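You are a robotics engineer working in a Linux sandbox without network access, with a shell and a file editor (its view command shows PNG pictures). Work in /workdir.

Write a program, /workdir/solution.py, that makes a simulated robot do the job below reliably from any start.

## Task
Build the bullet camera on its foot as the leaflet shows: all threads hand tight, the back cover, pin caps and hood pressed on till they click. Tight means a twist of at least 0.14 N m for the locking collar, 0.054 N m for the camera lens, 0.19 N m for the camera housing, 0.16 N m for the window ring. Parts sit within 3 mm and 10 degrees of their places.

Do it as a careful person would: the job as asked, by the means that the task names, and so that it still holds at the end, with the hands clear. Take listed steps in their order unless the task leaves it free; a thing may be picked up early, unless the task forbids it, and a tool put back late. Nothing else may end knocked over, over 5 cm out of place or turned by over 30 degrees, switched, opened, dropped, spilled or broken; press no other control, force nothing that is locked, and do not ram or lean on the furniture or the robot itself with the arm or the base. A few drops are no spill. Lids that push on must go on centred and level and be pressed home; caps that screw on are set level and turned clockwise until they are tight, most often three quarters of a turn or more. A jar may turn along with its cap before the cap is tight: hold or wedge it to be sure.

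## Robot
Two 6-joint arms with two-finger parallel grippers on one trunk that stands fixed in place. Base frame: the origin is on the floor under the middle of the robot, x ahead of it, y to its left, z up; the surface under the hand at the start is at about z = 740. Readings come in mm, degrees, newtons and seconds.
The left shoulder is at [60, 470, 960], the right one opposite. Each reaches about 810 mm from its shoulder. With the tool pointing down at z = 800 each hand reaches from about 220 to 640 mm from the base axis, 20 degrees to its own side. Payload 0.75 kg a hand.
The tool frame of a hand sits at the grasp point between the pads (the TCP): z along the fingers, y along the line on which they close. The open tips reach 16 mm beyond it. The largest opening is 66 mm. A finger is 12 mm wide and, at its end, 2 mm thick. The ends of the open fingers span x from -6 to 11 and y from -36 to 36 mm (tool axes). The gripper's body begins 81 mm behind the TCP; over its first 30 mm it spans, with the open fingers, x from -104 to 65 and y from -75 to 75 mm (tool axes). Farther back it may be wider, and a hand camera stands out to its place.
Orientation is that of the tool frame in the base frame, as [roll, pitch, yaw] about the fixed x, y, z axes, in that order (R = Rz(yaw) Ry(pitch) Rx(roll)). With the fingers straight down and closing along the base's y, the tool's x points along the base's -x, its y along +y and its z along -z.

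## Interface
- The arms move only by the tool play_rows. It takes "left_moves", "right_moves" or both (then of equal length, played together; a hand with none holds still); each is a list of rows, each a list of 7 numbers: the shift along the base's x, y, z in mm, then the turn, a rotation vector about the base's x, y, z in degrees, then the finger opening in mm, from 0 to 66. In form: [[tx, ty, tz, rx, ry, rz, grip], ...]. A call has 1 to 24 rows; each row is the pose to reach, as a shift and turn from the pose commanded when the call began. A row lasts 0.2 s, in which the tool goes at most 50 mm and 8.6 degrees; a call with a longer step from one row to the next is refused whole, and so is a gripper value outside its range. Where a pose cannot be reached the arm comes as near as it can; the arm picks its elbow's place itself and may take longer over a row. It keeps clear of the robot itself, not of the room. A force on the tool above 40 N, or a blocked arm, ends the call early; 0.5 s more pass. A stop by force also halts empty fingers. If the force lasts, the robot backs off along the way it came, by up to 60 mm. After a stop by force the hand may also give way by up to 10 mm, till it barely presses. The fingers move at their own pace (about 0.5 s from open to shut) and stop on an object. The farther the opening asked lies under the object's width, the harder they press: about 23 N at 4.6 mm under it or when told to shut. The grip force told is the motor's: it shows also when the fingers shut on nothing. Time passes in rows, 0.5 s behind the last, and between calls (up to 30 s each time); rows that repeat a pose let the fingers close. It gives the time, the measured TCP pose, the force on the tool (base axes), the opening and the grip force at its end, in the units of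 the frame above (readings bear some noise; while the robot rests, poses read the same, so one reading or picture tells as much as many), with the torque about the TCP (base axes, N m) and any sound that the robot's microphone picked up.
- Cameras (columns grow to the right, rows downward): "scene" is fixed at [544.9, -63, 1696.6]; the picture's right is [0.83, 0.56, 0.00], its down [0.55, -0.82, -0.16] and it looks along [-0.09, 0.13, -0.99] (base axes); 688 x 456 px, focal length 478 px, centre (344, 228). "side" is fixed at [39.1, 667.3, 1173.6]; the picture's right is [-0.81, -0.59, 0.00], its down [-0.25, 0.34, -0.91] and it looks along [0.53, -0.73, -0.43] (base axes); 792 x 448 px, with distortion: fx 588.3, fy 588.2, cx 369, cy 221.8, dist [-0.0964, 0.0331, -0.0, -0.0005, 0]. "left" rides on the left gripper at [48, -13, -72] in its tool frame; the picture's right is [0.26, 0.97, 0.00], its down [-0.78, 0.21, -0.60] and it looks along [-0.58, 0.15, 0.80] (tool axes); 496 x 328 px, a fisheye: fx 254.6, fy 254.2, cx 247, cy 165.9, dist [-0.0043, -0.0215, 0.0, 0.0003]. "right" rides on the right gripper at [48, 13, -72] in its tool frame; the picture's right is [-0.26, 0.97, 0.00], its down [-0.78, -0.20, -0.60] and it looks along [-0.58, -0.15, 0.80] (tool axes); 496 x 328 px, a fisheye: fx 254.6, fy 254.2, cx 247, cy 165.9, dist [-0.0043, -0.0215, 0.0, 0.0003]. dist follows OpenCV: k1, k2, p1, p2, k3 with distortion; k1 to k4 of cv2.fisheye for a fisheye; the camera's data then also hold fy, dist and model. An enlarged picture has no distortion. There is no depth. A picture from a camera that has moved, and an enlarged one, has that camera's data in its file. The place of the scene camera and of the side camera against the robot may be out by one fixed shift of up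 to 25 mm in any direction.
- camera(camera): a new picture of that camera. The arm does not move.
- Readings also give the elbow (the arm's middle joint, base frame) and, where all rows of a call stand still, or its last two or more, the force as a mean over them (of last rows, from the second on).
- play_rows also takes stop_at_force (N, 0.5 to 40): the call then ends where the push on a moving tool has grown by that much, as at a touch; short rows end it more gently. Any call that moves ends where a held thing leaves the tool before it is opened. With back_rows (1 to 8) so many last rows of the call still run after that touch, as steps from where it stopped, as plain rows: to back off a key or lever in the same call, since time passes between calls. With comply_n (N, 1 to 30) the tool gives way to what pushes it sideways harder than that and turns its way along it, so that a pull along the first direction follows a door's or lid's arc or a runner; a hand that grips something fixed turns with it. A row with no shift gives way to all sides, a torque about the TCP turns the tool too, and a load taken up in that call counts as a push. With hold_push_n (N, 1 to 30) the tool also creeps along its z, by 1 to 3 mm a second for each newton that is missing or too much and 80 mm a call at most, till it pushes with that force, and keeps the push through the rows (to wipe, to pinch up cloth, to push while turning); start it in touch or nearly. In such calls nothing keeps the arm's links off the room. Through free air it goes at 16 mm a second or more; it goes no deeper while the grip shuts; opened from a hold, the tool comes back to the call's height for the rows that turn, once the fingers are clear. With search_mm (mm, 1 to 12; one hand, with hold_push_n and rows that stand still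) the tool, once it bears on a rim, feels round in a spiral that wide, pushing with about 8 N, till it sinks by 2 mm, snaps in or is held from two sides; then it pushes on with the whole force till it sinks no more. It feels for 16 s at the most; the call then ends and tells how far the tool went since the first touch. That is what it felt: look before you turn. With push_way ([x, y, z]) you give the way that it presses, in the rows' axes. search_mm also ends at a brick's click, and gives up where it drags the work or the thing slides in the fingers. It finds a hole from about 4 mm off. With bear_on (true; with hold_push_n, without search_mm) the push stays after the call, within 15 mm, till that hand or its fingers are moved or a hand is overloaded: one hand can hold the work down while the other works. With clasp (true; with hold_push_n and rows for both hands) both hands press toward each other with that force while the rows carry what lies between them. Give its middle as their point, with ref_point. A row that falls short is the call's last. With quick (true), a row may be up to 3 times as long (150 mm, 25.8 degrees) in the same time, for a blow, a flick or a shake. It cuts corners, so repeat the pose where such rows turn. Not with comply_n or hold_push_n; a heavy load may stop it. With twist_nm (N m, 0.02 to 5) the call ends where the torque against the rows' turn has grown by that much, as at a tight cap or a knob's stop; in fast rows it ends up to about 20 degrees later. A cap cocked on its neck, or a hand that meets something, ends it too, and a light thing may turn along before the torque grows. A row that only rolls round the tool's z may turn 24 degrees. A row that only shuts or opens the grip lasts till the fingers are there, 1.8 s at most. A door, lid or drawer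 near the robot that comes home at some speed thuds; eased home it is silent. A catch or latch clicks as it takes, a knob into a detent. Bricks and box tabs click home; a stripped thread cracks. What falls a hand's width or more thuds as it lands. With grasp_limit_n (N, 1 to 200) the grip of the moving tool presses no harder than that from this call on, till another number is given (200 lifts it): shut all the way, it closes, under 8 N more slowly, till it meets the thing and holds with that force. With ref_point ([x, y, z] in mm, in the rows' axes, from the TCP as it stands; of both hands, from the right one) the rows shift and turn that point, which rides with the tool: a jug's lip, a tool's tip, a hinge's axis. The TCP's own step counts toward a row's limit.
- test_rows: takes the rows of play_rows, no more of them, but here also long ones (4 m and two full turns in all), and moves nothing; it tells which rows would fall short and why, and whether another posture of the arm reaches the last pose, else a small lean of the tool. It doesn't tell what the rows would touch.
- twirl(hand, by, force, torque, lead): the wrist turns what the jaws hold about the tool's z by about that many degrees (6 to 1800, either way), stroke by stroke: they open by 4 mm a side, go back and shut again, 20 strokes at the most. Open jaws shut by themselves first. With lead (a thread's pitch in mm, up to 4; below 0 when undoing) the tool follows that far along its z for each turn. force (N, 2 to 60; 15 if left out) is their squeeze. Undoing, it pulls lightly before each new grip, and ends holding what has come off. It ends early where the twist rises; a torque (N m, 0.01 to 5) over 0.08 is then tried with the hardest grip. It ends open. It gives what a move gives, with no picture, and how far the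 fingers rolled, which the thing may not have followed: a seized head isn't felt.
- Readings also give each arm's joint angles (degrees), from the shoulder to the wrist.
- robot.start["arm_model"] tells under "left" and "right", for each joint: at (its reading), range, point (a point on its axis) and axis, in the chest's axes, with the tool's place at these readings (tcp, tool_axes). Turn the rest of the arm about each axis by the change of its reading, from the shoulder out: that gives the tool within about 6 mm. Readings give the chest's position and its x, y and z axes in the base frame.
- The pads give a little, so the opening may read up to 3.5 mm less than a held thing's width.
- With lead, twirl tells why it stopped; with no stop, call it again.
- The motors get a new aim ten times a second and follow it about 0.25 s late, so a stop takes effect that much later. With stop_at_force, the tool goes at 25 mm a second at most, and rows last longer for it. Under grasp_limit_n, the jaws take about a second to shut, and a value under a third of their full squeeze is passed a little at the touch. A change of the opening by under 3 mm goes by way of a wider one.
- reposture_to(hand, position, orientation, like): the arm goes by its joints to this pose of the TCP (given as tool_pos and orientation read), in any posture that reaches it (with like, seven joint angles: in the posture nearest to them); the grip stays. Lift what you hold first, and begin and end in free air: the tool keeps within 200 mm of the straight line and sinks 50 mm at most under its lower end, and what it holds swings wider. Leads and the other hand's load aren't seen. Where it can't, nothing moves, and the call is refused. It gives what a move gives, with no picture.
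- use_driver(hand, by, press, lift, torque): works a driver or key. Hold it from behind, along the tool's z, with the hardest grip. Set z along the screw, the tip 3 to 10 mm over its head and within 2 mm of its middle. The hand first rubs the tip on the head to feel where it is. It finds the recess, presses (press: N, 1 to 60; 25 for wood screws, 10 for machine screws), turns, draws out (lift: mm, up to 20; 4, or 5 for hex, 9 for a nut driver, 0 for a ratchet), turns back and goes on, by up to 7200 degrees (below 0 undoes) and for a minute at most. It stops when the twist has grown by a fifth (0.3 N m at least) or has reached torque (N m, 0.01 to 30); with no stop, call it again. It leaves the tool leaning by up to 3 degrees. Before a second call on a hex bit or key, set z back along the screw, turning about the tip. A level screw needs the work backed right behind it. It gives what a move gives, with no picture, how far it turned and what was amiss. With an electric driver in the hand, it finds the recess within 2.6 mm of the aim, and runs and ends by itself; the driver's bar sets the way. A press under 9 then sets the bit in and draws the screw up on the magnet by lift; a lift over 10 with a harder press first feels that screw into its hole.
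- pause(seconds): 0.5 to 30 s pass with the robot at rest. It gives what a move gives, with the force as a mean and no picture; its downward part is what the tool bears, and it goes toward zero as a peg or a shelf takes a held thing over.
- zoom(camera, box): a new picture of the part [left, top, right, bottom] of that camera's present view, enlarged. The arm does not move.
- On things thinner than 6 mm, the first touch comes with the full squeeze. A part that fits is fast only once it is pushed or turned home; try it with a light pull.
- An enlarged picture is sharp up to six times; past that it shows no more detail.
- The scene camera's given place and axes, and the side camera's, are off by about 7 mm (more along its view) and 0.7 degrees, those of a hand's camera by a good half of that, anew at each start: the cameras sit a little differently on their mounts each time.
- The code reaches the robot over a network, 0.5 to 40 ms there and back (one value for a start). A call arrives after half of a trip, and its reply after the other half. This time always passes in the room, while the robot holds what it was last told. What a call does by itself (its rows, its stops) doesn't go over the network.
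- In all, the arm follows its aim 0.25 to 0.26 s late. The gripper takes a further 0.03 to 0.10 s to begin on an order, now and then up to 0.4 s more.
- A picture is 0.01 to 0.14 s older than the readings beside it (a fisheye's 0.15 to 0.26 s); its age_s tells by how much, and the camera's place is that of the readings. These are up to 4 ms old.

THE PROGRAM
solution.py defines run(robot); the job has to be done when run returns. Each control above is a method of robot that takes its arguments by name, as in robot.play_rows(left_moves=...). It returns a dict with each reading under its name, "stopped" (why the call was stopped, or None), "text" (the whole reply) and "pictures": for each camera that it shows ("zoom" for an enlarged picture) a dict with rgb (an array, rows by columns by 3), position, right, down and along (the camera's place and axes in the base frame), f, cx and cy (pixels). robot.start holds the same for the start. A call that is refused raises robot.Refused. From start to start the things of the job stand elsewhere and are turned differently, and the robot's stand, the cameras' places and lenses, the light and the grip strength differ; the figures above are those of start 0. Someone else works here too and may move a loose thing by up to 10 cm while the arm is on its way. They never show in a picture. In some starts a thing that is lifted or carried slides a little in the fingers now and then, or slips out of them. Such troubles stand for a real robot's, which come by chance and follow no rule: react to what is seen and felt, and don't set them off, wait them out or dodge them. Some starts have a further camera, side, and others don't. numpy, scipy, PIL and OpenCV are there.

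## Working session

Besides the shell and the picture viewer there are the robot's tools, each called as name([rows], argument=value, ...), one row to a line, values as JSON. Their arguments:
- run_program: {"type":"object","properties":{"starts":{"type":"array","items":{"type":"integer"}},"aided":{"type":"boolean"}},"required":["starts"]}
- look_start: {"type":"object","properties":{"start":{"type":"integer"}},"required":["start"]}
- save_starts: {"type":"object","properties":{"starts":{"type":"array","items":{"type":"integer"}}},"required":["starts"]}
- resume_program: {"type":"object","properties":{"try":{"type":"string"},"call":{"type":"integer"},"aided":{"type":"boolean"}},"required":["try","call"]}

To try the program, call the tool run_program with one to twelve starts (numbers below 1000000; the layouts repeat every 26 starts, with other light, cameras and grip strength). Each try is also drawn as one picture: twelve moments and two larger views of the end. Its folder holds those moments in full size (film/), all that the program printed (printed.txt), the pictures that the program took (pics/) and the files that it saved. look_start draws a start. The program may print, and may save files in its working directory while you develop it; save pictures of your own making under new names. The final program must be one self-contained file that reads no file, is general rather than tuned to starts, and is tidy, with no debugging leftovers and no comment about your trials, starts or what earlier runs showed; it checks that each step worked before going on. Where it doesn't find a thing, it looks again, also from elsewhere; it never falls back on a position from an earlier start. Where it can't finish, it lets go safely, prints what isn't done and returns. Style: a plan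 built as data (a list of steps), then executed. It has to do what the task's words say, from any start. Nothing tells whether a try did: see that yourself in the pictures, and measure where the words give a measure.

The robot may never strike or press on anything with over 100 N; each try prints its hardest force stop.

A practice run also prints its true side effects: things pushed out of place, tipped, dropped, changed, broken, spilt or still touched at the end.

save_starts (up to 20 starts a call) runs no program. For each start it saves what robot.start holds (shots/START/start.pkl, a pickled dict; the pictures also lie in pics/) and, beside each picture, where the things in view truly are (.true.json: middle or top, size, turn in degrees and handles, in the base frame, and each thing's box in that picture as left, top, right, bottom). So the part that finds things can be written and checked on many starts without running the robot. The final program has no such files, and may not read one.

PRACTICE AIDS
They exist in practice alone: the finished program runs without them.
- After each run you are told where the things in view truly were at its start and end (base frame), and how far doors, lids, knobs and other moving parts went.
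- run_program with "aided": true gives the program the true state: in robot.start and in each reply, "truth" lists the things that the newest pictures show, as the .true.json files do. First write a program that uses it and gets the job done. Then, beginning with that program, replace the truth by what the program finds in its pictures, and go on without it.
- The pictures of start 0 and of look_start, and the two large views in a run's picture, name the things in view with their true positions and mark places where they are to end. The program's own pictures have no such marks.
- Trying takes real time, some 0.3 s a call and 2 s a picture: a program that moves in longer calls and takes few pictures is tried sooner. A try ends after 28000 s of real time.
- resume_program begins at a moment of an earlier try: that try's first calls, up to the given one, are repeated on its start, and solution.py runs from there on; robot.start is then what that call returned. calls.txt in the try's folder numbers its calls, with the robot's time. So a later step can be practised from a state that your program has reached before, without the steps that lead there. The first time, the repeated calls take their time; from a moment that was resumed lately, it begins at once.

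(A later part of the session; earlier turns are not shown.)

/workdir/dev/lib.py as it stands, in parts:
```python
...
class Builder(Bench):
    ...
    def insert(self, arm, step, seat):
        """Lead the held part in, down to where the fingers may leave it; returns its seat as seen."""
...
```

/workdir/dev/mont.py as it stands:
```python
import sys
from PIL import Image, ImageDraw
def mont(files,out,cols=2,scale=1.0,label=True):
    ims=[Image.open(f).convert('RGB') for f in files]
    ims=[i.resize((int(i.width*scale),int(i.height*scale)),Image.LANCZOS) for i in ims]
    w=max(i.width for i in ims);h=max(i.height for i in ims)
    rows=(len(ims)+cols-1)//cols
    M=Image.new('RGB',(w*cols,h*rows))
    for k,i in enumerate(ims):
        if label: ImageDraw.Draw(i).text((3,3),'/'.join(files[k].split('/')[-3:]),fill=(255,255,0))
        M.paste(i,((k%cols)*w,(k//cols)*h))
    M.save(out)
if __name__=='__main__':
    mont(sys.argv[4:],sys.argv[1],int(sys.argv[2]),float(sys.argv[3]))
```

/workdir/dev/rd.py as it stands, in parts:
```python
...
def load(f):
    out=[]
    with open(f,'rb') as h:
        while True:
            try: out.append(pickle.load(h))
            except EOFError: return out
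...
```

```bash
cd /workdir; cat src/k_handling.py src/l_fitting.py src/m_plan.py
```

```text
# ---------------------------------------------------------------- handling parts

def spread(sigmas, T, about):
    """Covariance of a nudge of T, from spreads along and about the axes of another pose."""
    A = carried(T[:3, 3] - about[:3, 3]) @ np.kron(np.eye(2), about[:3, :3])
    return A @ np.diag(np.square(sigmas)) @ A.T


@dataclass
class Leg:
    """One carry: the arm, its tool's pose at the start, and the pose in which the part is to end."""
    cost: float
    arm: Arm
    tool: np.ndarray
    goal: np.ndarray


class Bench:
    """The two arms and what is known of the things before them."""

    def __init__(self, robot):
        self.robot = robot
        self.arms = [Arm(robot, hand) for hand in ("left", "right")]
        self.parts = []
        self.clutter = None

    def resting(self, *without):
        return [p for p in self.parts if p not in without and all(p is not arm.held for arm in self.arms)]

    def terrain(self, *without):
        return Terrain(self.resting(*without), self.clutter)

    def screens(self, *parts, reach=110):
        """What may hide those parts."""
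        for arm in self.arms:
            if arm.held:
                arm.held.T = arm.T @ arm.hold
        return [(p.shape, p.T) for p in self.parts if p not in parts and norm(p.middle - parts[-1].middle) < reach]

    # ---- moving

    def travel(self, arm, goal):
        load = apply(arm.hold, cloud(arm.held.kind, 4)) if arm.held else np.zeros((0, 3))
        if arm.follow(route(arm, goal, self.terrain(), load)):
            raise Trouble("the arm was stopped on its way")

    def park(self, arm):
        if np.abs(arm.q - arm.park).max() > 5:
            self.travel(arm, arm.model.tool(arm.park))

    def make_way(self, arm):
        for other in self.arms:
            if other is not arm:
                self.park(other)

    # ---- measuring

    def look_at(self, arm, point, size):
        arm.shift(np.zeros(3))
        return arm.view(point, size)

    def measure(self, part, views, sigma, search):
        return fit(part.shape, views, part.T, sigma, search, self.screens(part))

    def measure_held(self, arm, view):
        """Find from the picture how the part sits in the fingers; returns how far it was from the last belief."""
        part, symmetry = arm.held, KINDS[arm.held.kind].symmetry
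        others, pads = self.screens(part), arm.T @ pose(GRIP)
        found = fit(part.shape, [view], part.T, spread((0.7, 0.2, 0.7, 0.8, 3, 0.8), part.T, pads), 1.5, others)
        for slide, pivot in ((3, 0), (0, 12), (0, -12), (6, 0), (3, 8), (3, -8)):
            if found.share < 0.7:
                T = lift(-slide) @ pads @ turn(y=pivot) @ inv(pads) @ part.T
                again = fit(part.shape, [view], T, spread((2.5, 0.3, 2.5, 1.5, 8, 1.5), T, pads), 3, others)
                found = again if again.share > found.share + 0.04 else found
        dbg("held", part.kind, found, part.T, view)
        if found.share < 0.35:
            raise Trouble(f"the {part.kind} does not sit in the fingers as it should")
        if not symmetry:
            found.T[:3, :3] = swing(part.T[:3, 2], found.T[:3, 2]) @ part.T[:3, :3]
        change = gap(part.T, found.T)
        part.T, arm.hold = found.T, inv(arm.T) @ found.T
        return change

    # ---- choosing the way

    def free_spots(self, part, terrain):
        """Places on the mat, within reach of both arms, with the most room round them."""
        between = np.mean([arm.model.base[:2, 3] for arm in self.arms], 0)
        xs, ys = np.meshgrid(np.arange(MAT[0][0] + 40, -50, 8), between[1] + np.arange(-130, 131, 8))
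        spots = np.c_[xs.ravel(), ys.ravel(), 0 * xs.ravel()]
        room = cv2.distanceTransform((terrain.heights < 1).astype(np.uint8), cv2.DIST_L2, 5)[terrain.cells(spots)]
        room -= KINDS[part.kind].width / 2
        scores = np.minimum(room, 45) - 0.12 * np.abs(spots[:, 1] - between[1]) - 0.03 * spots[:, 0]
        chosen = []
        for i in np.argsort(-scores):
            if len(chosen) < 2 and room[i] > 10 and all(norm(spots[i] - spot) > 50 for spot in chosen):
                chosen.append(spots[i])
        return chosen

    def plan(self, part, target, finish, detour=5.0):
        """The next carry on the way to the target pose, where finish is the table of costs."""
        kind, symmetry, terrain = part.kind, KINDS[part.kind].symmetry, self.terrain(part)

        def costs_at(T):
            return hold_costs(self.arms, kind, T, terrain, length(kind) - KINDS[kind].height + 25, opening_for(kind))

        def leg(end, goal, further=0.0):
            cost, (arm, tilt, yaw), last = cheapest_leg(start, end, symmetry)
            return Leg(cost + further, self.arms[arm], grasps(kind, part.T)[tilt, yaw], goal @ turn(z=YAWS[last] - YAWS[yaw]))

        start = costs_at(part.T)
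        legs = [leg(finish, target)]
        if legs[0].cost > finish.min() + detour + 1:
            for spot in self.free_spots(part, terrain):
                table = costs_at(pose(spot))
                rests = [(pose(spot) @ turn(z=YAWS[i]), np.roll(table, -i, -1)) for i in range(len(YAWS) if symmetry else 1)]
                if kind in ("spacer", "cap", "lens") and part.T[2, 2] < 0.5:
                    for arm in self.arms:
                        T = pose(spot + UP * KINDS[kind].width / 2, swing(UP, unit((arm.model.base[:3, 3] - spot) * (1, 1, 0))))
                        rests.append((T, costs_at(T)))
                legs += [leg(table, T, detour + cheapest_leg(table, finish, symmetry)[0]) for T, table in rests]
        best = min(legs, key=lambda leg: leg.cost)
        dbg("plan", kind, legs[0].cost, best)
        if not np.isfinite(best.cost):
            raise Trouble(f"no hand can bring the {kind} to its place")
        return best, best is legs[0]

    # ---- taking and leaving

    def pick(self, part, leg):
        """Take the part as the leg says; returns False if a closer look shows it elsewhere."""
        arm, kind, grasp = leg.arm, KINDS[part.kind], inv(part.T) @ leg.tool
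        over = part.points[:, 2].max() - apply(leg.tool, GRIP)[2] + 6
        self.make_way(arm)
        arm.opening = opening_for(part.kind)
        self.travel(arm, lift(over + 10) @ leg.tool)
        view = self.look_at(arm, part.middle, 14 + 0.55 * max(kind.width, length(part.kind)))
        before = part.T
        self.refine(part, view)
        change = gap(before, part.T)
        if norm(change[:3]) > 6 or norm(change[3:]) > 8:
            return False
        tool = part.T @ grasp
        point = apply(tool, GRIP)
        if arm.opening - kind.width < 8:
            arm.glide(lift(over + 2) @ tool)
            arm.settle(point + UP * over, across=0.5, band=(-1.5, 3))
        else:
            arm.glide(lift(3) @ tool)
        dbg("settled", arm.settle(point, across=0.7, band=(-0.8, 0.9)))
        arm.close(FULL)
        dbg("closed", arm.width)
        if not kind.width - 4.5 < arm.width < kind.width + 2:
            arm.grip(opening_for(part.kind))
            arm.glide(lift(over + 10) @ arm.T)
            raise Trouble(f"the fingers missed the {part.kind}")
        arm.held, arm.hold = part, inv(arm.T) @ part.T
        arm.hold[1, 3] -= apply(arm.hold, UP * kind.height)[1]
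        arm.glide(within_reach(arm, lift(20) @ arm.T))
        return True

    def refine(self, part, view):
        free = KINDS[part.kind].symmetry > 0
        found = self.measure(part, [view], (3, 3, 0.7, 0.5, 0.5, 4 if free else 0.01), 6)
        dbg("seen", part.kind, found, part.T, view)
        part.T = found.T

    def check_hold(self, arm):
        if arm.width < KINDS[arm.held.kind].width - 5:
            part, arm.held = arm.held, None
            raise Lost(part)

    def hover(self, arm, goal, clearance):
        """Hold the part level, about clearance over the goal pose; returns the picture taken there."""
        size = 16 + 0.55 * max(KINDS[arm.held.kind].width, length(arm.held.kind))
        for _ in range(3):
            self.travel(arm, lift(clearance) @ goal @ inv(arm.hold))
            self.check_hold(arm)
            view = self.look_at(arm, goal[:3, 3] + UP * (clearance + length(arm.held.kind) / 2) * 0.6, size)
            change = self.measure_held(arm, view)
            if norm(change[3:]) < 1.5 and norm(change[:3]) < 2.5:
                break
        return view

    def let_go(self, arm, spare, rise):
        part = arm.held
        part.T = arm.T @ arm.hold
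        arm.grip(opening_for(part.kind, spare))
        arm.held = None
        arm.glide(within_reach(arm, lift(rise) @ arm.T))

    def set_down(self, arm, goal):
        part = arm.held
        self.hover(arm, goal, 10)
        arm.glide(lift(4) @ goal @ inv(arm.hold))
        point = arm.hold[:3, 3]
        arm.settle(np.r_[apply(arm.T, point)[:2], goal[2, 3]], point, across=1.5, band=(-0.2, 0.9))
        self.let_go(arm, 16, length(part.kind) - KINDS[part.kind].height + 15)
        part.T = pose((*part.T[:2, 3], goal[2, 3]), swing(part.T[:3, 2], goal[:3, 2]) @ part.T[:3, :3])
# ---------------------------------------------------------------- putting parts on

@dataclass(frozen=True)
class Step:
    """One part of the leaflet. Heights are those of the part's lowest face over the mat."""
    kind: str
    finish: str                             # "slide", "click" or "screw"
    seat: float
    entry: float                            # where it first has to be centred
    free: float                             # how far down the fingers bring it
    onto: tuple                             # the parts by which it is centred
    slack: float = 0.6                      # how well, in mm
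    at: tuple = (0, 0)
    pitch: float = 0.0
    twist: float = 0.0                      # N m at which it is tight
    squeeze: float = 0.0                    # N with which the fingers slip at about twice that twist


class Builder(Bench):
    """Puts the parts on, one by one."""

    def fitted(self, *kinds):
        return [p for p in self.parts if p.fitted and p.kind in kinds]

    def sight_stack(self, view, kinds):
        """The nudge by which those parts stand off their places in this picture."""
        parts = self.fitted(*kinds)
        shape, T = Shape(), parts[-1].T
        for part in parts:
            shape.include(part.shape, inv(T) @ part.T)
        found = fit(shape, [view], T, (1.3, 1.3, 0.7, 0.3, 0.3, 1.0), 3, self.screens(*parts))
        dbg("stack", shape, found, T, view)
        if found.share < 0.4:
            raise Trouble("the camera's body is not where it was")
        return found.T @ inv(T)

    def fetch(self, step, part):
        """Get the part into a hand that can put it on; returns the arm and the part's pose at the seat."""
        seat = pose((*step.at, step.seat))
        low = lift(step.free - step.seat) @ seat
        for _ in range(7):
            finish = hold_costs(self.arms, step.kind, low, self.terrain(part), step.entry - step.free + 20,
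                                opening_for(step.kind, 4))
            finish[:, TILTS < 15] = np.inf
            leg, direct = self.plan(part, seat, finish)
            if self.pick(part, leg):
                if direct:
                    return leg.arm, leg.goal
                self.set_down(leg.arm, leg.goal)
        raise Trouble(f"the {step.kind} could not be brought into a fit grasp")

    def centre(self, arm, entry, slack):
        """Bring the held part to just over its entry, centred within slack."""
        point, goal = arm.hold[:3, 3], entry[:3, 3]
        for i in range(12):
            miss = -arm.miss(goal, point)
            dbg("centre", miss)
            if miss[2] < 0.8:
                self.travel(arm, lift(5) @ entry @ inv(arm.hold))
            elif norm(miss[:2]) > slack * (1 + 0.06 * i) or miss[2] > 4.5:
                arm.nudge(goal, point, (2, 4))
            else:
                return

    def lower(self, arm, goal):
        """Bring the held part down to the goal; returns how far above it it came to a stop."""
        point, stalls = arm.hold[:3, 3], 0
        left = -arm.miss(goal, point)[2]
        while left > 0.7 and stalls < 3:
            aim = max(left - 2.5 - stalls, -stalls)
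            before, left = left, -arm.nudge(goal + UP * aim, point, (-1.5, 0), free=False)[2] + aim
            dbg("lower", -arm.miss(goal, point), arm.reading("force"))
            stalls = stalls + 1 if before - left < 0.35 else 0
        return left

    def insert(self, arm, step, seat):
        """Lead the held part in, down to where the fingers may leave it; returns its seat as seen."""
        for _ in range(4):
            view = self.hover(arm, lift(step.entry - step.seat) @ seat, 9)
            seen = self.sight_stack(view, step.onto) @ seat
            self.centre(arm, lift(step.entry - step.seat) @ seen, step.slack)
            left = self.lower(arm, seen[:3, 3] + UP * (step.free - step.seat))
            view = self.look_at(arm, arm.held.middle, 45)
            self.measure_held(arm, view)
            off = gap(seen, arm.held.T)
            dbg("inserted", left, off)
            if off[2] < min(step.free + 3, step.entry - 1.5) - step.seat and norm(off[:2]) < 2.5 and norm(off[3:5]) < 7:
                return seen
            arm.glide(lift(step.entry - step.seat - off[2] + 8) @ arm.T)
        raise Trouble(f"the {step.kind} does not go in")

    def click(self, arm, seat):
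        """Press the held part straight down till it is heard to catch."""
        point = arm.hold[:3, 3]
        for force in (3, 6, 9, 12, 16, 20, 24):
            q = arm.model.joints(pose(arm.miss(seat[:3, 3], point) * (1, 1, 0)) @ arm.T)
            arm.play([arm.bearing(q, force)] * 3)
            dbg("press", force, -arm.miss(seat[:3, 3], point), arm.reading("force"), arm.heard)
            if arm.heard:
                break
        arm.play([arm.bearing(arm.q, 0)] * 2)

    def stroke_plan(self, part, step):
        """The arm, the tilt and the range of yaw for the longest strokes round the part."""
        terrain, options = self.terrain(part), []
        poses = lift(step.seat + KINDS[part.kind].height + 1) @ TURNS
        for arm, (tilt, row) in itertools.product(self.arms, zip(TILTS, poses)):
            if 10 <= tilt <= 45:
                costs = np.maximum(strain(arm, row), strain(arm, lift(step.free - step.seat) @ row))
                fine = costs < 4.5
                fine[fine] = terrain.room(row[fine], opening_for(part.kind, 8)) > 0
                for first, count in itertools.product(np.flatnonzero(fine), range(4, 13)):
                    span = (first - np.arange(count + 1)) % len(YAWS)
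                    if fine[span].all():
                        worth = count - costs[span].mean() - (tilt / 25) ** 2
                        options.append((worth, arm, tilt, YAWS[first], YAWS[first] - 10 * count))
        if not options:
            raise Trouble(f"no hand can turn the {part.kind}")
        return max(options, key=lambda option: option[0])[1:]

    def screw(self, part, step):
        arm, tilt, first, last = self.stroke_plan(part, step)
        dbg("strokes", arm.hand, tilt, first, last)
        height = KINDS[part.kind].height + 0.5
        self.make_way(arm)
        arm.opening = opening_for(part.kind, 11)
        self.travel(arm, pose(part.T[:3, 3]) @ grasp_pose(height + 1, first, tilt))
        for count in range(60):
            view = self.look_at(arm, part.middle, 45)
            stack = self.sight_stack(view, step.onto)
            part.T = stack @ lift(part.T[2, 3])
            found = self.measure(part, [view], (0.3, 0.3, 1.5, 0.3, 0.3, 0.01), 2)
            dbg("screwed", part.kind, found, part.T, view)
            axis = pose(found.T[:3, 3])
            part.T = lift((inv(stack) @ found.T)[2, 3])
            arm.settle(apply(axis, UP * height), across=1.2, band=(-1, 1.5), tries=3)
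            arm.close(step.squeeze)
            path = [arm.model.joints(axis @ grasp_pose(height - 1, yaw, tilt)) for yaw in np.arange(first - 5, last - 1, -5)]
            stopped = arm.play(arm.aims(path, np.clip(arm.lead, -PLAY, PLAY))[0], twist_nm=step.twist)
            dbg("stroke", count, part.T[2, 3], stopped, arm.reading("moment"), arm.heard, part)
            arm.grip(opening_for(part.kind, 11))
            now = yaw_of(arm.T @ turn(y=180))
            back = np.linspace(first - (first - now) % 360, first, 12)
            arm.follow([arm.model.joints(axis @ grasp_pose(height, yaw, tilt)) for yaw in back[1:]])
            if stopped:
                break
        arm.glide(within_reach(arm, lift(length(part.kind) - height + 15) @ arm.T))

    def put_on(self, step, part):
        arm, seat = self.fetch(step, part)
        seen = self.insert(arm, step, seat)
        if step.finish == "click":
            self.click(arm, seen)
        self.let_go(arm, 8, 12)
        view = self.look_at(arm, seen[:3, 3] + UP * length(part.kind) / 2, 45)
        stack = self.sight_stack(view, step.onto)
        part.T = stack @ seat @ lift(step.free - step.seat if step.finish == "screw" else 0)
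        found = self.measure(part, [view], (0.5, 0.5, 2, 1, 1, 1), 4)
        dbg("put", part.kind, found, part.T, view)
        part.T = inv(stack) @ found.T
        if step.finish == "screw":
            self.screw(part, step)
        part.T, part.fitted = seat, True
# ---------------------------------------------------------------- the job

BODY = ("foot", "collar", "cover")
PLAN = [
    Step("collar", "screw", seat=30, entry=42, free=36, onto=("foot",), slack=0.4, pitch=1.5, twist=0.14, squeeze=19),
    Step("cover", "click", seat=26, entry=42, free=28, onto=("foot", "collar"), slack=0.3),
    Step("seal", "slide", seat=56, entry=67, free=60.5, onto=BODY),
    Step("power", "slide", seat=67, entry=102, free=75, onto=BODY),
    Step("spacer", "slide", seat=68.6, entry=102, free=86, onto=BODY, at=PINS[0]),
    Step("spacer", "slide", seat=68.6, entry=102, free=86, onto=BODY, at=PINS[1]),
    Step("sensor", "slide", seat=79.6, entry=102, free=83, onto=BODY),
    Step("spacer", "slide", seat=81.2, entry=102, free=90, onto=BODY, at=PINS[0]),
    Step("spacer", "slide", seat=81.2, entry=102, free=90, onto=BODY, at=PINS[1]),
    Step("lens", "screw", seat=83.6, entry=89.6, free=87, onto=("sensor",), slack=0.3, pitch=1, twist=0.054, squeeze=14),
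    Step("infrared", "slide", seat=92.2, entry=109.6, free=95, onto=BODY, slack=0.5),
    Step("cap", "click", seat=93.8, entry=102, free=96, onto=BODY, at=PINS[0], slack=0.5),
    Step("cap", "click", seat=93.8, entry=102, free=96, onto=BODY, at=PINS[1], slack=0.5),
    Step("housing", "screw", seat=60, entry=106, free=64, onto=BODY, slack=0.8, pitch=1, twist=0.19, squeeze=14),
    Step("window", "screw", seat=107, entry=114, free=111, onto=("housing",), slack=0.4, pitch=1, twist=0.16, squeeze=12),
    Step("hood", "click", seat=96.7, entry=123, free=99, onto=("housing", "window"), slack=0.4),
]
```

```bash
cd /workdir; cat dev/exp.py dev/x_base.py dev/x_a.py dev/mk.sh dev/lg.sh dev/build.py dev/rd.py dev/draw.py dev/plant.py
```

```text
# ---- dev helpers
import pickle,sys,time,traceback
np.set_printoptions(linewidth=200,suppress=True,precision=2)
G={}
NAME={'sealing ring':'seal','power board':'power','sensor board':'sensor','infrared board':'infrared','short spacer':'spacer','locking collar':'collar','back cover':'cover','camera lens':'lens','pin cap':'cap','camera housing':'housing','window ring':'window','sun hood':'hood'}
def log(*a):
    with open('log.txt','a') as f: print(*[round(float(x),2) if isinstance(x,float) else x for x in a],file=f)
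_n=[0]
def snap(view,items,name='',others=()):
    im=np.ascontiguousarray(view.rgb.copy())
    for k,(s,T) in enumerate(items):
        p,t,g=view.edges_of(s,T,[o for j,o in enumerate(items) if j!=k]+list(others))
        if not len(p): continue
        u,n=view.normals(apply(T,p),t@T[:3,:3].T); o,c=view.offsets(u,n,2)
        for q,oo,cc in zip(u,o,c):
            cv2.circle(im,(int(round(q[0]*8)),int(round(q[1]*8))),5,(0,255,0) if cc>0 and abs(oo)<1.3 else (255,0,255),-1,cv2.LINE_AA,3)
    if not hasattr(view,'num'):
        _n[0]+=1; view.num=_n[0]; view.name=name
        with open('views.pkl','ab') as f: pickle.dump((_n[0],name,dict(view.lens,rgb=cv2.imencode('.jpg',view.rgb,[1,97])[1]),view.T,getattr(view,'q',None),getattr(view,'width',None),[T for s,T in view.screens],[(p.kind,p.T,p.fitted) for p in G['b'].parts] if 'b' in G else []),f)
    cv2.imwrite(f'v{view.num:03d}_{view.name}.jpg',im[...,::-1],[1,90])
    return view.num
def truth_of(reply,K):
    out=[]
    for t in reply.get('truth',[]):
        if t['name'] in NAME:
            n=NAME[t['name']]; out.append((n,pose(np.array(t['centre'])-K-UP*t['size'][2]/2)@turn(z=t['yaw']+90),t['tilt']))
    return out
def tru(kind,near):
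    b=G['b']; L=[(norm(T[:3,3]-near),'%.0f %.0f %.1f y%.0f t%d'%(*T[:3,3],yaw_of(T),t)) for n,T,t in truth_of(b.robot.last,b.K) if n==kind]
    return 'TRUE '+min(L)[1] if L else ''
def dbg(tag,*a):
    b=G.get('b')
    if a and isinstance(a[-1],View):
        what,f,T,view=a; shape=SHAPES[what] if isinstance(what,str) else what
        view.items=getattr(view,'items',[])+[(shape,f.T)]
        n=snap(view,view.items,tag,[(p.shape,p.T) for p in b.parts if norm(p.middle-f.T[:3,3])<110 and not any(norm(p.T[:3,3]-T_[:3,3])<6 and p.shape is s_ for s_,T_ in view.items)] if not isinstance(what,str) and 0 else ())
        log(f'{tag} v{n}',what if isinstance(what,str) else '','%.2f/%d'%(f.share,f.count),gap(T,f.T),'at',f.T[:3,3].round(1),'tilt %.1f'%angle(f.T[:3,2],UP),tru(what,f.T[:3,3]) if isinstance(what,str) else '')
    elif tag=='plan':
        k,c,l=a; log('plan',k,'direct',c,'best',l.cost,l.arm.hand,'lean %.0f'%angle(l.tool[:3,2],-UP),'goal',l.goal[:3,3],'yaw %.0f'%yaw_of(l.goal),'t',b.robot.last.get('time'))
    else: log(tag,*[tru(x.kind,x.T[:3,3]) if isinstance(x,Part) else x for x in a])
def kit_origin(robot):
    return np.array([t for t in robot.start['truth'] if t['name']=='sensor board'][0]['centre'])-[395,255,763]+[530,20,750.]
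class Spy:
    def __init__(s,robot): s.r=robot; s.start=s.last=robot.start; s.Refused=robot.Refused; s.n=0
    def __getattr__(s,name):
        def call(**kw):
            r=getattr(s.r,name)(**kw); s.n+=1; s.last={**s.last,**r}
            if r.get('heard'): log('HEARD',r['heard'])
            if r.get('stopped'): log('STOPPED',r['stopped'])
            with open('calls.pkl','ab') as f: pickle.dump((s.n,name,kw,{k:v for k,v in r.items() if k not in('pictures','text')}),f)
            return r
        return call
def _ck():
    import types
    m=types.ModuleType('ck'); sys.modules['ck']=m
    for n,c in list(globals().items()):
        if isinstance(c,type) and c.__module__ in(__name__,'ck'):
            c.__module__='ck'; setattr(m,n,c)
def save(b,tag):
    _ck(); r=b.robot; b.calls=r.n; b.robot=None
    for a in b.arms: a.robot=None
    pickle.dump(b,open(f'ck_{tag}.pkl','wb')); b.robot=r
    for a in b.arms: a.robot=r
    log('CHECKPOINT',tag,'call',r.n,'t',r.last.get('time'))
def restore(robot,f):
    _ck(); b=pickle.load(open('/workdir/runs/'+f,'rb')); b.robot=robot; robot.n=getattr(b,'calls',0); G['b']=b
    for a in b.arms: a.robot=robot
    return b
def run(robot):
    try: run2(Spy(robot))
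    except Exception: log(traceback.format_exc())
def sight(arm,first=False,name=''):
    v=arm.view(); C=v.T; doubt=arm.model.doubt(v.q); best=None
    for roll in ((0,-2.5,2.5,-5,5) if first else (0,)):
        v.T=C@turn(z=roll)
        f=locate(v,W,doubt*4,40 if first else 8,(10,8,6,5,4,3,2.5,2,2))
        if best is None or f.share>best.share: best=f
        if f.share>.75: break
    if best.share>.5: arm.model.learn(v.q,best.T,best.weight)
    log('sight',arm.hand,best.share,best.count,gap(C,best.T)); v.T=best.T; snap(v,[(W,pose())],'sight')
W=Shape().include(SHAPES['kit'],pose()).include(SHAPES['foot'],pose())
for n,at in STANDS.items(): W.include(SHAPES[n],pose(at))
def go(arm,T,**kw): return arm.follow([arm.model.joints(T)],**kw)
def heading(arm,p):
    d=np.array(p)[:2]-arm.model.base[:2,3]; return np.degrees(np.arctan2(d[1],d[0]))
def need_tilt(arm,p,dyaw=0,j3=32,rise=35):
    for t in range(0,60,2):
        if all(arm.model.joints(pose(p)@lift(z)@grasp_pose(0,heading(arm,p)+s*dyaw,t))[2]>j3 for z in (0,rise) for s in (-1,1)): return t
def calib(a):
    s=a.side
    for i,(p,yaw,tilt,g) in enumerate([((-190,s*110,190),-s*10,0,66),((-120,s*120,150),-s*55,0,40),((-130,s*20,140),-s*10,15,66),((-40,s*170,130),-s*70,15,66),((-10,s*10,130),-s*45,None,66)]):
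        a.opening=g
        if tilt is None: tilt=need_tilt(a,p); yaw=heading(a,p)
        go(a,tool_pose(p,yaw,tilt)); a.shift(np.zeros(3))
        if i<2: f=a.sight_fingers(); log('fingers',f.share,a.model.errors[18:])
        sight(a,i<2)
    log('errors',a.model.errors); a.follow([a.park])
def setup(robot):
    K=kit_origin(robot); b=Builder(robot); b.K=K; G['b']=b
    for a in b.arms: a.model=Calibration(a.side,pose(-K)@a.shoulder,a.mount0); a.follow([a.park])
    for a in b.arms: calib(a)
    tr=robot.camera(camera='scene')
    b.parts=[Part('foot',pose(),True)]
    for n,T,t in truth_of(tr,K):
        if t<5: b.parts.append(Part(n,T))
        else: log('tilted',n,T[:3,3],t)
    return b
RESUME=None; FIRST=0; LAST=16
def run2(robot):
    b=restore(robot,RESUME) if RESUME else setup(robot)
    for i in range(FIRST,LAST):
        save(b,f's{i}'); step=PLAN[i]; log('=====',i,step.kind)
        c=[p for p in b.parts if p.kind==step.kind and not p.fitted]
        b.put_on(step,min(c,key=lambda p:norm(p.T[:2,3]-np.multiply(step.at,8)-(-100,0))))
    save(b,f's{LAST}')
#!/bin/bash
# mk.sh RESUME FIRST LAST
cd /workdir; R="None"; [ "$1" != "-" ] && R="'$1'"
sed -i "1s|.*|RESUME=$R; FIRST=$2; LAST=$3|" dev/x_a.py
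python dev/build.py dev/exp.py dev/x_base.py dev/x_a.py; python -m py_compile solution.py
[ "$1" != "-" ] && grep "CHECKPOINT s$2 " runs/$(dirname $1)/log.txt
#!/bin/bash
# lg.sh DIR FROM TO [filter-out regex] : compact log between steps
awk -v a="$2" -v b="$3" '/^=====/{on=($2>=a&&$2<b)} on' /workdir/runs/$1/log.txt | grep -v "${4:-^NONE}" | grep -v '^ *[~^]*$' | sed 's/  */ /g; s/\[ /[/g; s/ \]/]/g' | cut -c1-190
import sys,glob,os
src=sorted(glob.glob('/workdir/src/*.py'))
def cat(files): return '\n\n'.join(open(f).read().rstrip()+'\n' for f in files)
lib=[f for f in src if not os.path.basename(f).startswith('z_')]
open('/workdir/dev/lib.py','w').write(cat(lib))
if len(sys.argv)>1:
    extra=[f for f in src if os.path.basename(f).startswith('z_')] if sys.argv[1]=='final' else sys.argv[1:]
    open('/workdir/solution.py','w').write(cat(lib+extra))
import pickle,sys
sys.path.insert(0,'/workdir/dev')
from lib import *
np.set_printoptions(linewidth=200,suppress=True,precision=2)
def load(f):
    out=[]
    with open(f,'rb') as h:
        while True:
            try: out.append(pickle.load(h))
            except EOFError: return out
import lib as _lib
sys.modules['ck']=_lib
def ck(f): return pickle.load(open('/workdir/runs/'+f,'rb'))
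import numpy as np,cv2
from lib import *
from show import show
def overlay(view,items,scale=1,crop=None,others=(),col=None):
    """items: [(shape,T)]"""
    im=cv2.resize(view.rgb,None,fx=scale,fy=scale,interpolation=cv2.INTER_CUBIC) if scale!=1 else view.rgb.copy()
    im=np.ascontiguousarray(im)
    allp=[]
    for k,(s,T) in enumerate(items):
        oth=[o for j,o in enumerate(items) if j!=k]+list(others)
        p,t,g=view.edges_of(s,T,oth)
        if not len(p): continue
        u,n=view.normals(apply(T,p),t@T[:3,:3].T)
        o,c=view.offsets(u,n,2)
        for a,oo,cc in zip(u,o,c):
            q=((a+.5)*scale-.5)
            cv2.circle(im,(int(round(q[0]*8)),int(round(q[1]*8))),5,(0,255,0) if cc>0 and abs(oo)<1.3 else (255,0,255),-1,cv2.LINE_AA,3)
        allp.append(u)
    if crop and allp:
        u=allp[0]*scale; c=(u.min(0)+u.max(0))/2; x0,y0=[int(max(0,min(c[i]-crop/2,im.shape[1-i]-crop))) for i in(0,1)]
        im=im[y0:y0+crop,x0:x0+crop]
    return im
import sys; sys.path.insert(0,"/workdir/dev")
from rd import *
import lib
class Plant:
    W=np.array([.31,.89,.43,.13,.1,.29]); CR=np.array([.04,.01,.15,.08,.06,.15])
    def __init__(s,seed):
        s.rng=np.random.default_rng(seed); s.S=pose((60,470,960)); s.cmd=inv(s.S)@tool_pose((330,300,950),0,0); s.q=inverse(s.cmd,1); s.aim=s.q.copy(); s.n=np.zeros(6)
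        s.sagerr=s.rng.normal(size=6)*[0,.15,.2,.03,.05,0]
        s.start=s.reply(); s.start['pictures']=pickle.load(open('/workdir/shots/0/start.pkl','rb'))['pictures']
    def reply(s):
        T=s.S@forward(s.q,1)[0]
        return {'left_tool_pos':T[:3,3].round(1),'left_orientation':Rotation.from_matrix(T[:3,:3]).as_euler('xyz',degrees=True).round(1),'left_joint angles':np.insert(s.q,2,0).round(1),'left_grip_width':66,'stopped':None}
    def play_rows(s,left_moves):
        M=np.array(left_moves)[:,:6]; s.n[:3]=s.rng.normal(size=3)*.36
        if abs(M[:,3:]).max()>.5: s.n[3:]=s.rng.normal(size=3)*.2
        A=np.array([s.aim]+[inverse(nudged(nudged(s.cmd,m),s.n),1) for m in M]); s.cmd=nudged(s.cmd,M[-1]); s.aim=A[-1]
        sag=DROOP*loads(s.aim,1)+s.sagerr
        for t in np.arange(-.1,.2*len(M)+.5,.05):
            u=np.clip((t-.15)/.2,0,len(M)-1e-6); a=A[int(u)]+(u%1)*(A[int(u)+1]-A[int(u)])
            x=a+sag-s.q; c=np.clip(x,-s.W,s.W); s.q=s.q+(x-c)*.22+c*s.CR*.05
        return s.reply()
CFG=(((0,0,100),0,20),((0,0,100),0,30),((0,0,100),0,40),((0,0,100),0,50),((0,0,80),-37,30),((50,-50,100),0,45),((-100,100,110),0,0))
def trial(seed):
    a=Arm(Plant(seed),'left'); a.model=Calibration(1,pose((-530,-20,-750))@a.shoulder,a.mount0); out=[];rng=np.random.default_rng(seed)
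    for P,dy,t in CFG:
        P=np.array(P,float); G=grasp_pose(0,-43+dy,t); a.follow([a.model.joints(pose(P)@lift(z)@G) for z in (40,30,20,10,0)])
        o=[a.miss(P)]; z=lambda:np.r_[P[:2],apply(a.T,GRIP)[2]]
        for k in range(6): a.nudge(P,band=(-1.5,1.5)); o.append(a.miss(P))
        for k in range(4): g=z()-UP*2.5; o.append(a.nudge(g,band=(-3,0)))
        out.append(o)
    return out
def score(n=8,**kw):
    R=np.array([trial(s,**kw) for s in range(n)]); L=norm(R[...,:2],axis=-1)
    return 'lat',np.sqrt((L**2).mean((0,1)))[[0,1,3,5,7,8,10]],'cfg',np.sqrt((L[:,:,3:]**2).mean((0,2))),'z',R[:,:,[3,6,7,8],2].mean((0,1)),R[:,:,[3,6,7,8],2].std((0,1))
if __name__=='__main__':
    print(*score())
    for k,vs in dict(SLACK=(0,1),TWIST=(0,.3),UPRIGHT=(.3,.8),SPREAD=(.3,.6),EFFORT=(0.005,.3),GAIN=(.2,.7)).items():
        old=getattr(lib,k)
        for v in vs: setattr(lib,k,v); print(k,np.max(v),*score(),flush=True)
        setattr(lib,k,old)
```

View /workdir/start0/pics/000_scene.png

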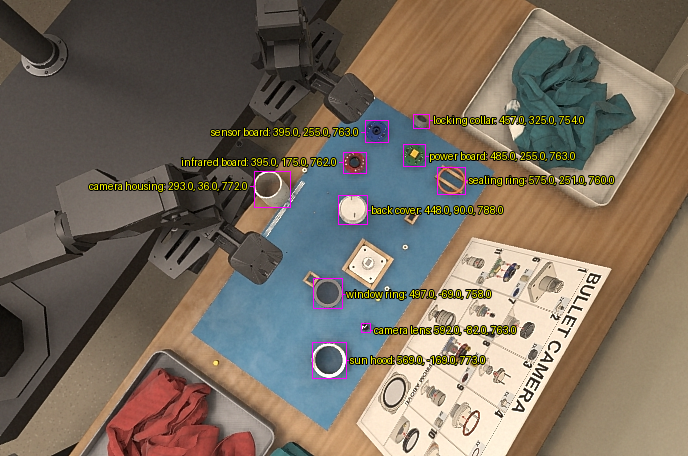

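```bash
cd /workdir; ls runs/ | tail -12; ls runs/027_start21 | head -130 | tr '\n' ' '; dev/lg.sh 027_start21 9 10
```

```text
018_start15
019_start15
020_start15
021_start15
022_start15
023_start15
024_start15
025_start15
026_start15
027_start2
027_start21
027_start9
calls.pkl calls.txt ck_s0.pkl ck_s1.pkl ck_s2.pkl ck_s3.pkl ck_s4.pkl ck_s5.pkl ck_s6.pkl ck_s7.pkl ck_s8.pkl ck_s9.pkl film film.png log.txt pics printed.txt solution.py v001_sight.jpg v002_sight.jpg v003_sight.jpg v004_sight.jpg v005_sight.jpg v006_sight.jpg v007_sight.jpg v008_sight.jpg v009_sight.jpg v010_sight.jpg v011_seen.jpg v012_held.jpg v013_held.jpg v014_stack.jpg v015_stack.jpg v016_stack.jpg v017_stack.jpg v018_stack.jpg v019_stack.jpg v020_stack.jpg v021_stack.jpg v022_stack.jpg v023_stack.jpg v024_stack.jpg v025_stack.jpg v026_stack.jpg v027_seen.jpg v028_held.jpg v029_held.jpg v030_stack.jpg v031_seen.jpg v032_held.jpg v033_held.jpg v034_stack.jpg v035_seen.jpg v036_held.jpg v037_held.jpg v038_stack.jpg v039_seen.jpg v040_held.jpg v041_held.jpg v042_held.jpg v043_stack.jpg v044_seen.jpg v045_held.jpg v046_held.jpg v047_stack.jpg v048_seen.jpg v049_held.jpg v050_held.jpg v051_held.jpg v052_stack.jpg v053_seen.jpg v054_held.jpg v055_held.jpg v056_stack.jpg v057_seen.jpg v058_held.jpg v059_held.jpg v060_held.jpg v061_stack.jpg v062_seen.jpg v063_held.jpg v064_held.jpg v065_held.jpg v066_held.jpg v067_held.jpg v068_held.jpg v069_held.jpg v070_held.jpg v071_stack.jpg v072_stack.jpg v073_stack.jpg v074_stack.jpg v075_stack.jpg v076_stack.jpg v077_stack.jpg v078_stack.jpg v079_stack.jpg v080_stack.jpg v081_stack.jpg v082_stack.jpg v083_stack.jpg views.pkl ===== 9 lens
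plan lens direct 2.66 best 2.66 right lean 35 goal [0. 0. 83.6] yaw 80 t 555.8
seen v62 lens 0.55/100 [0.1 -0.4 1.25 -0.11 -0.13 0.] at [40.1 -295.4 1.2] tilt 0.2 TRUE 40 -295 0.0 y116 t0
settled [-0.03 -0.23 -0.59]
closed 14.2
held v63 lens 0.89/73 [1.19 0.75 -0.36 3.22 -4.12 0.05] at [-2.5 1.7 96.9] tilt 5.2 TRUE -4 1 97.0 y80 t1
held v64 lens 0.81/73 [0.03 0.1 0.09 0.76 -0.9 -0.03] at [7.2 -3.3 99.7] tilt 1.7 TRUE 6 -4 100.0 y80 t5
stack v64 0.77/175 [1.1 -0.62 0.76 -0.02 -0.24 -0.] at [1.1 -0.6 80.4] tilt 0.2 
centre [6.07 -2.69 9.32]
centre [2.21 -4.37 6.45]
centre [1.31 -2.5 0.79]
centre [1.37 0.3 6.51]
centre [0.01 -0.23 4.43]
lower [-0.46 -0.71 6.79] [-12. -12. -1.2]
lower [0.56 -0.14 4.6] [-14.9 -15.9 0.]
lower [-0.35 -0.75 4.33] [-10.6 -10.5 -1.4]
lower [-0.45 -0.85 4.43] [-1.8 -1.4 -0.9]
lower [-0.52 -0.9 4.45] [7.3 6.6 1.2]
held v65 lens 0.84/73 [0.08 0.1 -0.08 0.07 -0.21 -0.02] at [1.1 -1.8 92.] tilt 0.4 TRUE 0 -2 92.0 y80 t7
inserted 4.45 [0.04 -1.2 7.61 -0.35 0.4 -0.17]
held v66 lens 0.85/59 [-0.36 -0.32 0.49 -0.48 0.34 -0.01] at [1.3 0.3 109.8] tilt 0.3 TRUE 1 0 109.0 y80 t6
stack v66 0.83/186 [1.31 -0.13 0.89 -0.05 -0.24 -0.] at [1.3 -0.1 80.5] tilt 0.2 
centre [0.01 0.46 19.27]
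centre [-1.02 0.29 10.18]
centre [0.7 0.46 7.04]
centre [0.7 0.36 6.64]
centre [0.77 0.21 6.12]
centre [0.76 -0.05 5.7]
centre [-0.14 -0.27 4.43]
lower [-0.24 -0.47 6.83] [3.9 4.2 3.]
lower [-0.1 -0.33 5.55] [5.7 5.1 2.8]
lower [0.13 -0.3 4.68] [5.1 4.6 3.]
lower [0.03 -0.4 4.48] [4.6 3.9 2.6]
lower [0.21 0.15 0.15] [-10.5 -10.9 2.]
held v67 lens 0.76/68 [2.99 2.34 -1.49 6.66 -8.42 -0.12] at [5. 1.8 85.9] tilt 10.9 TRUE 2 -1 87.0 y81 t6
inserted 0.15 [3.73 1.97 1.4 6.84 -8.34 0.48]
held v68 lens 0.72/65 [-3.09 -2.44 2.21 -7.34 8.62 0.02] at [-29.8 -31.7 109.7] tilt 10.8 TRUE -28 -30 109.0 y79 t17
held v69 lens 0.78/74 [-0.18 -0.18 0.55 -0.8 0.88 0.01] at [0.7 -1.7 90.3] tilt 1.8 TRUE 1 -1 90.0 y81 t6
stack v69 0.83/138 [0.03 -0.21 0.51 -0.05 -0.3 -0.] at [0. -0.2 80.1] tilt 0.3 
centre [0.71 -1.5 0.16]
centre [-0.37 0.54 5.16]
centre [0.83 -0.57 2.36]
centre [1.26 0.03 2.92]
centre [-1.07 0.95 3.04]
centre [0.16 -0.02 3.17]
lower [0.06 -0.32 3.77] [9.8 10.2 0.8]
lower [0.86 -0.11 0.64] [14. 15.5 2.2]
held v70 lens 0.75/65 [-0.19 -0.11 0.16 -0.49 0.67 0.] at [1. -1. 88.1] tilt 0.8 TRUE 1 0 87.0 y81 t4
inserted 0.64 [0.97 -0.8 4. -0.5 0.93 -0.05]
stack v71 0.87/134 [1.01 -0.43 0.55 -0.04 -0.31 -0.] at [1. -0.4 80.2] tilt 0.3 
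put v71 lens 0.81/90 [-0.23 -0.26 0.31 0.05 -0.15 0.] at [0.7 -0.7 87.9] tilt 0.5 TRUE 1 0 87.0 y81 t0
strokes left 40 10 -90
stack v72 0.91/128 [0.11 -0.38 0.16 0.1 -0.38 0.] at [0.1 -0.4 79.8] tilt 0.4 
screwed v72 lens 0.90/87 [-0.08 -0.05 -0.27 0.03 -0.08 0.] at [-0. -0.4 87.2] tilt 0.5 TRUE 1 0 87.0 y81 t0
stroke 0 87.04 None [-0.02 -0.05 0.16] TRUE 1 -2 87.0 y-17 t2
stack v73 0.86/123 [0.56 -1.42 0.17 0.06 -0.36 -0.] at [0.6 -1.4 79.8] tilt 0.4 
screwed v73 lens 0.83/87 [-0.03 -0.03 -0.26 0.06 -0.05 0.] at [0.5 -1.5 86.9] tilt 0.4 TRUE 1 -1 87.0 y-17 t0
stroke 1 86.78 None [-0.02 0.04 0.19] TRUE 1 -3 87.0 y-116 t3
stack v74 0.88/126 [0.66 -0.56 0.14 0.03 -0.34 -0.] at [0.7 -0.6 79.7] tilt 0.3 
screwed v74 lens 0.90/86 [-0.09 -0.06 -0.23 0.03 -0.07 0.] at [0.5 -0.6 86.7] tilt 0.4 TRUE 1 0 86.0 y-116 t0
stroke 2 86.55 None [0.04 -0.03 0.15] TRUE 1 -2 86.0 y143 t1
stack v75 0.82/127 [0.37 -1.58 -0.06 0.07 -0.37 -0.] at [0.4 -1.6 79.5] tilt 0.4 
screwed v75 lens 0.88/84 [-0.08 -0.07 -0.29 0.05 -0.06 0.] at [0.2 -1.7 86.2] tilt 0.5 TRUE 1 -1 86.0 y143 t0
stroke 3 86.26 None [-0.13 0.08 0.21] TRUE 1 -2 87.0 y44 t3
stack v76 0.84/125 [0.69 -1.8 0.04 0.04 -0.35 -0.] at [0.7 -1.8 79.6] tilt 0.4 
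screwed v76 lens 0.87/84 [-0.13 -0.1 -0.26 0.04 -0.08 0.] at [0.5 -1.9 86.] tilt 0.4 TRUE 1 -1 86.0 y44 t0
stroke 4 86.0 None [0.05 0. 0.16] TRUE 1 -2 86.0 y-56 t1
stack v77 0.87/126 [0.43 -1.84 -0.05 0.05 -0.33 -0.] at [0.4 -1.8 79.6] tilt 0.3 
screwed v77 lens 0.90/84 [-0.17 -0.1 -0.21 0.08 -0.09 0.] at [0.2 -2. 85.7] tilt 0.4 TRUE 1 -1 85.0 y-56 t0
stroke 5 85.79 None [0.06 -0.02 0.18] TRUE 1 -2 86.0 y-157 t3
stack v78 0.82/125 [0.86 -1.7 0.16 0.07 -0.32 -0.] at [0.9 -1.7 79.8] tilt 0.3 
screwed v78 lens 0.87/83 [-0.2 -0.1 -0.31 0.04 -0.11 0.] at [0.6 -1.8 85.6] tilt 0.4 TRUE 1 -1 85.0 y-156 t0
stroke 6 85.49 None [-0.16 0.05 0.1] TRUE 1 -2 85.0 y104 t2
stack v79 0.80/124 [0.71 -1.71 0.21 0.05 -0.38 -0.] at [0.7 -1.7 79.8] tilt 0.4 
screwed v79 lens 0.87/84 [-0.13 -0.09 -0.32 0.07 -0.07 0.] at [0.5 -1.8 85.4] tilt 0.5 TRUE 1 -1 85.0 y104 t0
stroke 7 85.16 None [0.01 -0.01 0.11] TRUE 1 -3 85.0 y5 t3
stack v80 0.83/124 [0.54 -0.73 0.18 0.07 -0.35 0.] at [0.5 -0.7 79.8] tilt 0.4 
screwed v80 lens 0.95/82 [-0.21 -0.1 -0.27 0.03 -0.1 0.] at [0.3 -0.8 85.1] tilt 0.5 TRUE 1 0 85.0 y5 t0
stroke 8 84.89 None [0.02 0.05 0.18] TRUE 1 -4 86.0 y-96 t4
stack v81 0.86/120 [0.7 -0.81 0.28 0.03 -0.37 -0.] at [0.7 -0.8 79.9] tilt 0.4 
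screwed v81 lens 0.88/83 [-0.13 -0.07 -0.33 0.07 -0.09 0.] at [0.5 -0.9 84.8] tilt 0.5 TRUE 1 0 84.0 y-96 t0
stroke 9 84.56 None [0.05 0.03 0.15] TRUE 1 -2 84.0 y165 t1
stack v82 0.87/115 [0.68 -0.75 0.18 0.1 -0.36 -0.] at [0.7 -0.8 79.8] tilt 0.4 
screwed v82 lens 0.90/83 [-0.18 -0.09 -0.23 0.07 -0.11 0.] at [0.5 -0.9 84.5] tilt 0.5 TRUE 1 0 84.0 y165 t0
stroke 10 84.33 None [0.03 -0.04 0.11] TRUE 8 -1 84.0 y160 t26
stack v83 0.23/126 [-0.44 -1.79 -0.79 0.02 0.04 -0.] at [-0.4 -1.8 78.8] tilt 0.0 
Traceback (most recent call last):
 File "solution.py", line 1523, in run
 try: run2(Spy(robot))
 File "solution.py", line 1571, in run2
 b.put_on(step,min(c,key=lambda p:norm(p.T[:2,3]-np.multiply(step.at,8)-(-100,0))))
 File "solution.py", line 1425, in put_on
 self.screw(part, step)
 File "solution.py", line 1393, in screw
 stack = self.sight_stack(view, step.onto)
 File "solution.py", line 1297, in sight_stack
 raise Trouble("the camera's body is not where it was")
ck.Trouble: the camera's body is not where it was
```

```bash
cd /workdir; python dev/mont.py /tmp/a.png 3 0.8 runs/027_start21/v0{67,70,80,82,83}_*.jpg; python - <<'E'
import sys; sys.path.insert(0,"/workdir/dev")
from rd import *
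C=load('runs/027_start21/calls.pkl')
for n,name,kw,r in C[-12:]:
    print(n,name,{k:(len(v) if isinstance(v,list) else v) for k,v in kw.items()},r.get('time'),r.get('left_tool_pos'),r.get('left_force'),r.get('left_moment'),r.get('left_grip_width'),r.get('heard'),r.get('stopped'))
for t in C[-1][3]['truth']: print(t)
E
ls runs/027_start21/film
```

```text
565 play_rows {'left_moves': 18} 787.1 [529.2, 17.7, 871.7] [-10.8, 17.4, 0.8] [0.0, -0.04, -0.15] 26.6 None None
566 play_rows {'left_moves': 1} 787.9 [529.3, 17.7, 871.7] [-10.9, 16.9, 1.5] [-0.02, -0.02, -0.11] 26.6 None None
567 zoom {'camera': 'left', 'box': 4} None None None None None None None
568 play_rows {'left_moves': 2} 789.0 [533.0, 19.1, 875.8] [-8.8, 11.2, -0.8] [-0.14, -0.12, 0.08] 26.7 None None
569 play_rows {'left_moves': 2} 789.9 [531.5, 20.2, 876.0] [-7.6, 10.9, -1.0] [-0.07, -0.12, -0.07] 26.7 None None
570 play_rows {'left_moves': 2} 790.9 [531.0, 19.2, 875.8] [-6.5, 9.7, -0.3] [0.06, 0.02, -0.1] 26.7 None None
571 play_rows {'left_moves': 1, 'grasp_limit_n': 14} 792.6 [530.6, 17.8, 878.8] [5.9, -7.4, 2.8] [0.12, 0.12, 0.01] 0.0 None None
572 play_rows {'left_moves': 20, 'twist_nm': 0.054} 800.8 [529.1, 23.1, 862.2] [-15.8, 9.4, 1.5] [0.03, -0.04, 0.11] 0.0 None None
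573 play_rows {'left_moves': 1} 801.7 [529.1, 22.1, 863.9] [-16.0, 10.1, 2.1] [-0.1, -0.02, 0.06] 26.8 None None
574 play_rows {'left_moves': 18} 805.9 [532.0, 18.6, 875.3] [-11.5, 16.0, 0.8] [0.01, -0.01, -0.19] 27.0 None None
575 play_rows {'left_moves': 1} 806.6 [531.9, 18.7, 875.5] [-10.8, 17.2, 1.3] [0.0, 0.03, -0.17] 27.0 None None
576 zoom {'camera': 'left', 'box': 4} None None None None None None None
{'name': 'sealing ring', 'centre': [530.0, 19.0, 808.0], 'size': [56.0, 56.0, 4.0], 'yaw': -140.0, 'tilt': 0, 'foot_top_z': [806.0, 810.0]}
{'name': 'power board', 'centre': [529.0, 20.0, 822.0], 'size': [45.0, 45.0, 10.0], 'yaw': -89.0, 'tilt': 0, 'foot_top_z': [817.0, 828.0]}
{'name': 'sensor board', 'centre': [532.0, 19.0, 837.0], 'size': [45.0, 45.0, 10.0], 'yaw': -89.0, 'tilt': 30, 'foot_top_z': [822.0, 853.0]}
{'name': 'infrared board', 'centre': [395.0, 175.0, 762.0], 'size': [45.0, 45.0, 9.0], 'yaw': -90.0, 'tilt': 0, 'foot_top_z': [758.0, 767.0]}
{'name': 'short spacer', 'centre': [530.0, 2.0, 824.0], 'size': [9.0, 9.0, 11.0], 'yaw': 158.0, 'tilt': 0, 'foot_top_z': [819.0, 830.0]}
{'name': 'short spacer', 'centre': [530.0, 36.0, 842.0], 'size': [9.0, 9.0, 11.0], 'yaw': 113.0, 'tilt': 2, 'foot_top_z': [836.0, 848.0]}
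{'name': 'short spacer', 'centre': [529.0, 36.0, 824.0], 'size': [9.0, 9.0, 11.0], 'yaw': 158.0, 'tilt': 0, 'foot_top_z': [819.0, 830.0]}
{'name': 'short spacer', 'centre': [530.0, 2.0, 842.0], 'size': [9.0, 9.0, 11.0], 'yaw': 9.0, 'tilt': 2, 'foot_top_z': [837.0, 848.0]}
{'name': 'locking collar', 'centre': [530.0, 19.0, 786.0], 'size': [30.0, 30.0, 12.0], 'yaw': -130.0, 'tilt': 0, 'foot_top_z': [780.0, 792.0]}
{'name': 'back cover', 'centre': [530.0, 19.0, 814.0], 'size': [56.0, 56.0, 76.0], 'yaw': -89.0, 'tilt': 0, 'foot_top_z': [776.0, 852.0]}
{'name': 'camera lens', 'centre': [538.0, 19.0, 848.0], 'size': [16.0, 16.0, 26.0], 'yaw': 70.0, 'tilt': 30, 'foot_top_z': [831.0, 864.0]}
{'name': 'pin cap', 'centre': [329.0, -140.0, 756.0], 'size': [9.0, 9.0, 12.0], 'yaw': -148.0, 'tilt': 0, 'foot_top_z': [750.0, 762.0]}
{'name': 'pin cap', 'centre': [525.0, 136.0, 756.0], 'size': [9.0, 9.0, 12.0], 'yaw': -96.0, 'tilt': 0, 'foot_top_z': [750.0, 762.0]}
{'name': 'camera housing', 'centre': [463.0, -271.0, 777.0], 'size': [56.0, 56.0, 54.0], 'yaw': -156.0, 'tilt': 0, 'foot_top_z': [750.0, 804.0]}
{'name': 'window ring', 'centre': [377.0, -225.0, 758.0], 'size': [56.0, 56.0, 16.0], 'yaw': -79.0, 'tilt': 0, 'foot_top_z': [750.0, 766.0]}
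{'name': 'sun hood', 'centre': [565.0, -215.0, 773.0], 'size': [62.0, 62.0, 47.0], 'yaw': -90.0, 'tilt': 0, 'foot_top_z': [750.0, 797.0]}
00_0s.png
01_43s.png
02_62s.png
03_102s.png
04_149s.png
05_193s.png
06_276s.png
07_341s.png
08_471s.png
09_649s.png
10_726s.png
11_807s.png
```

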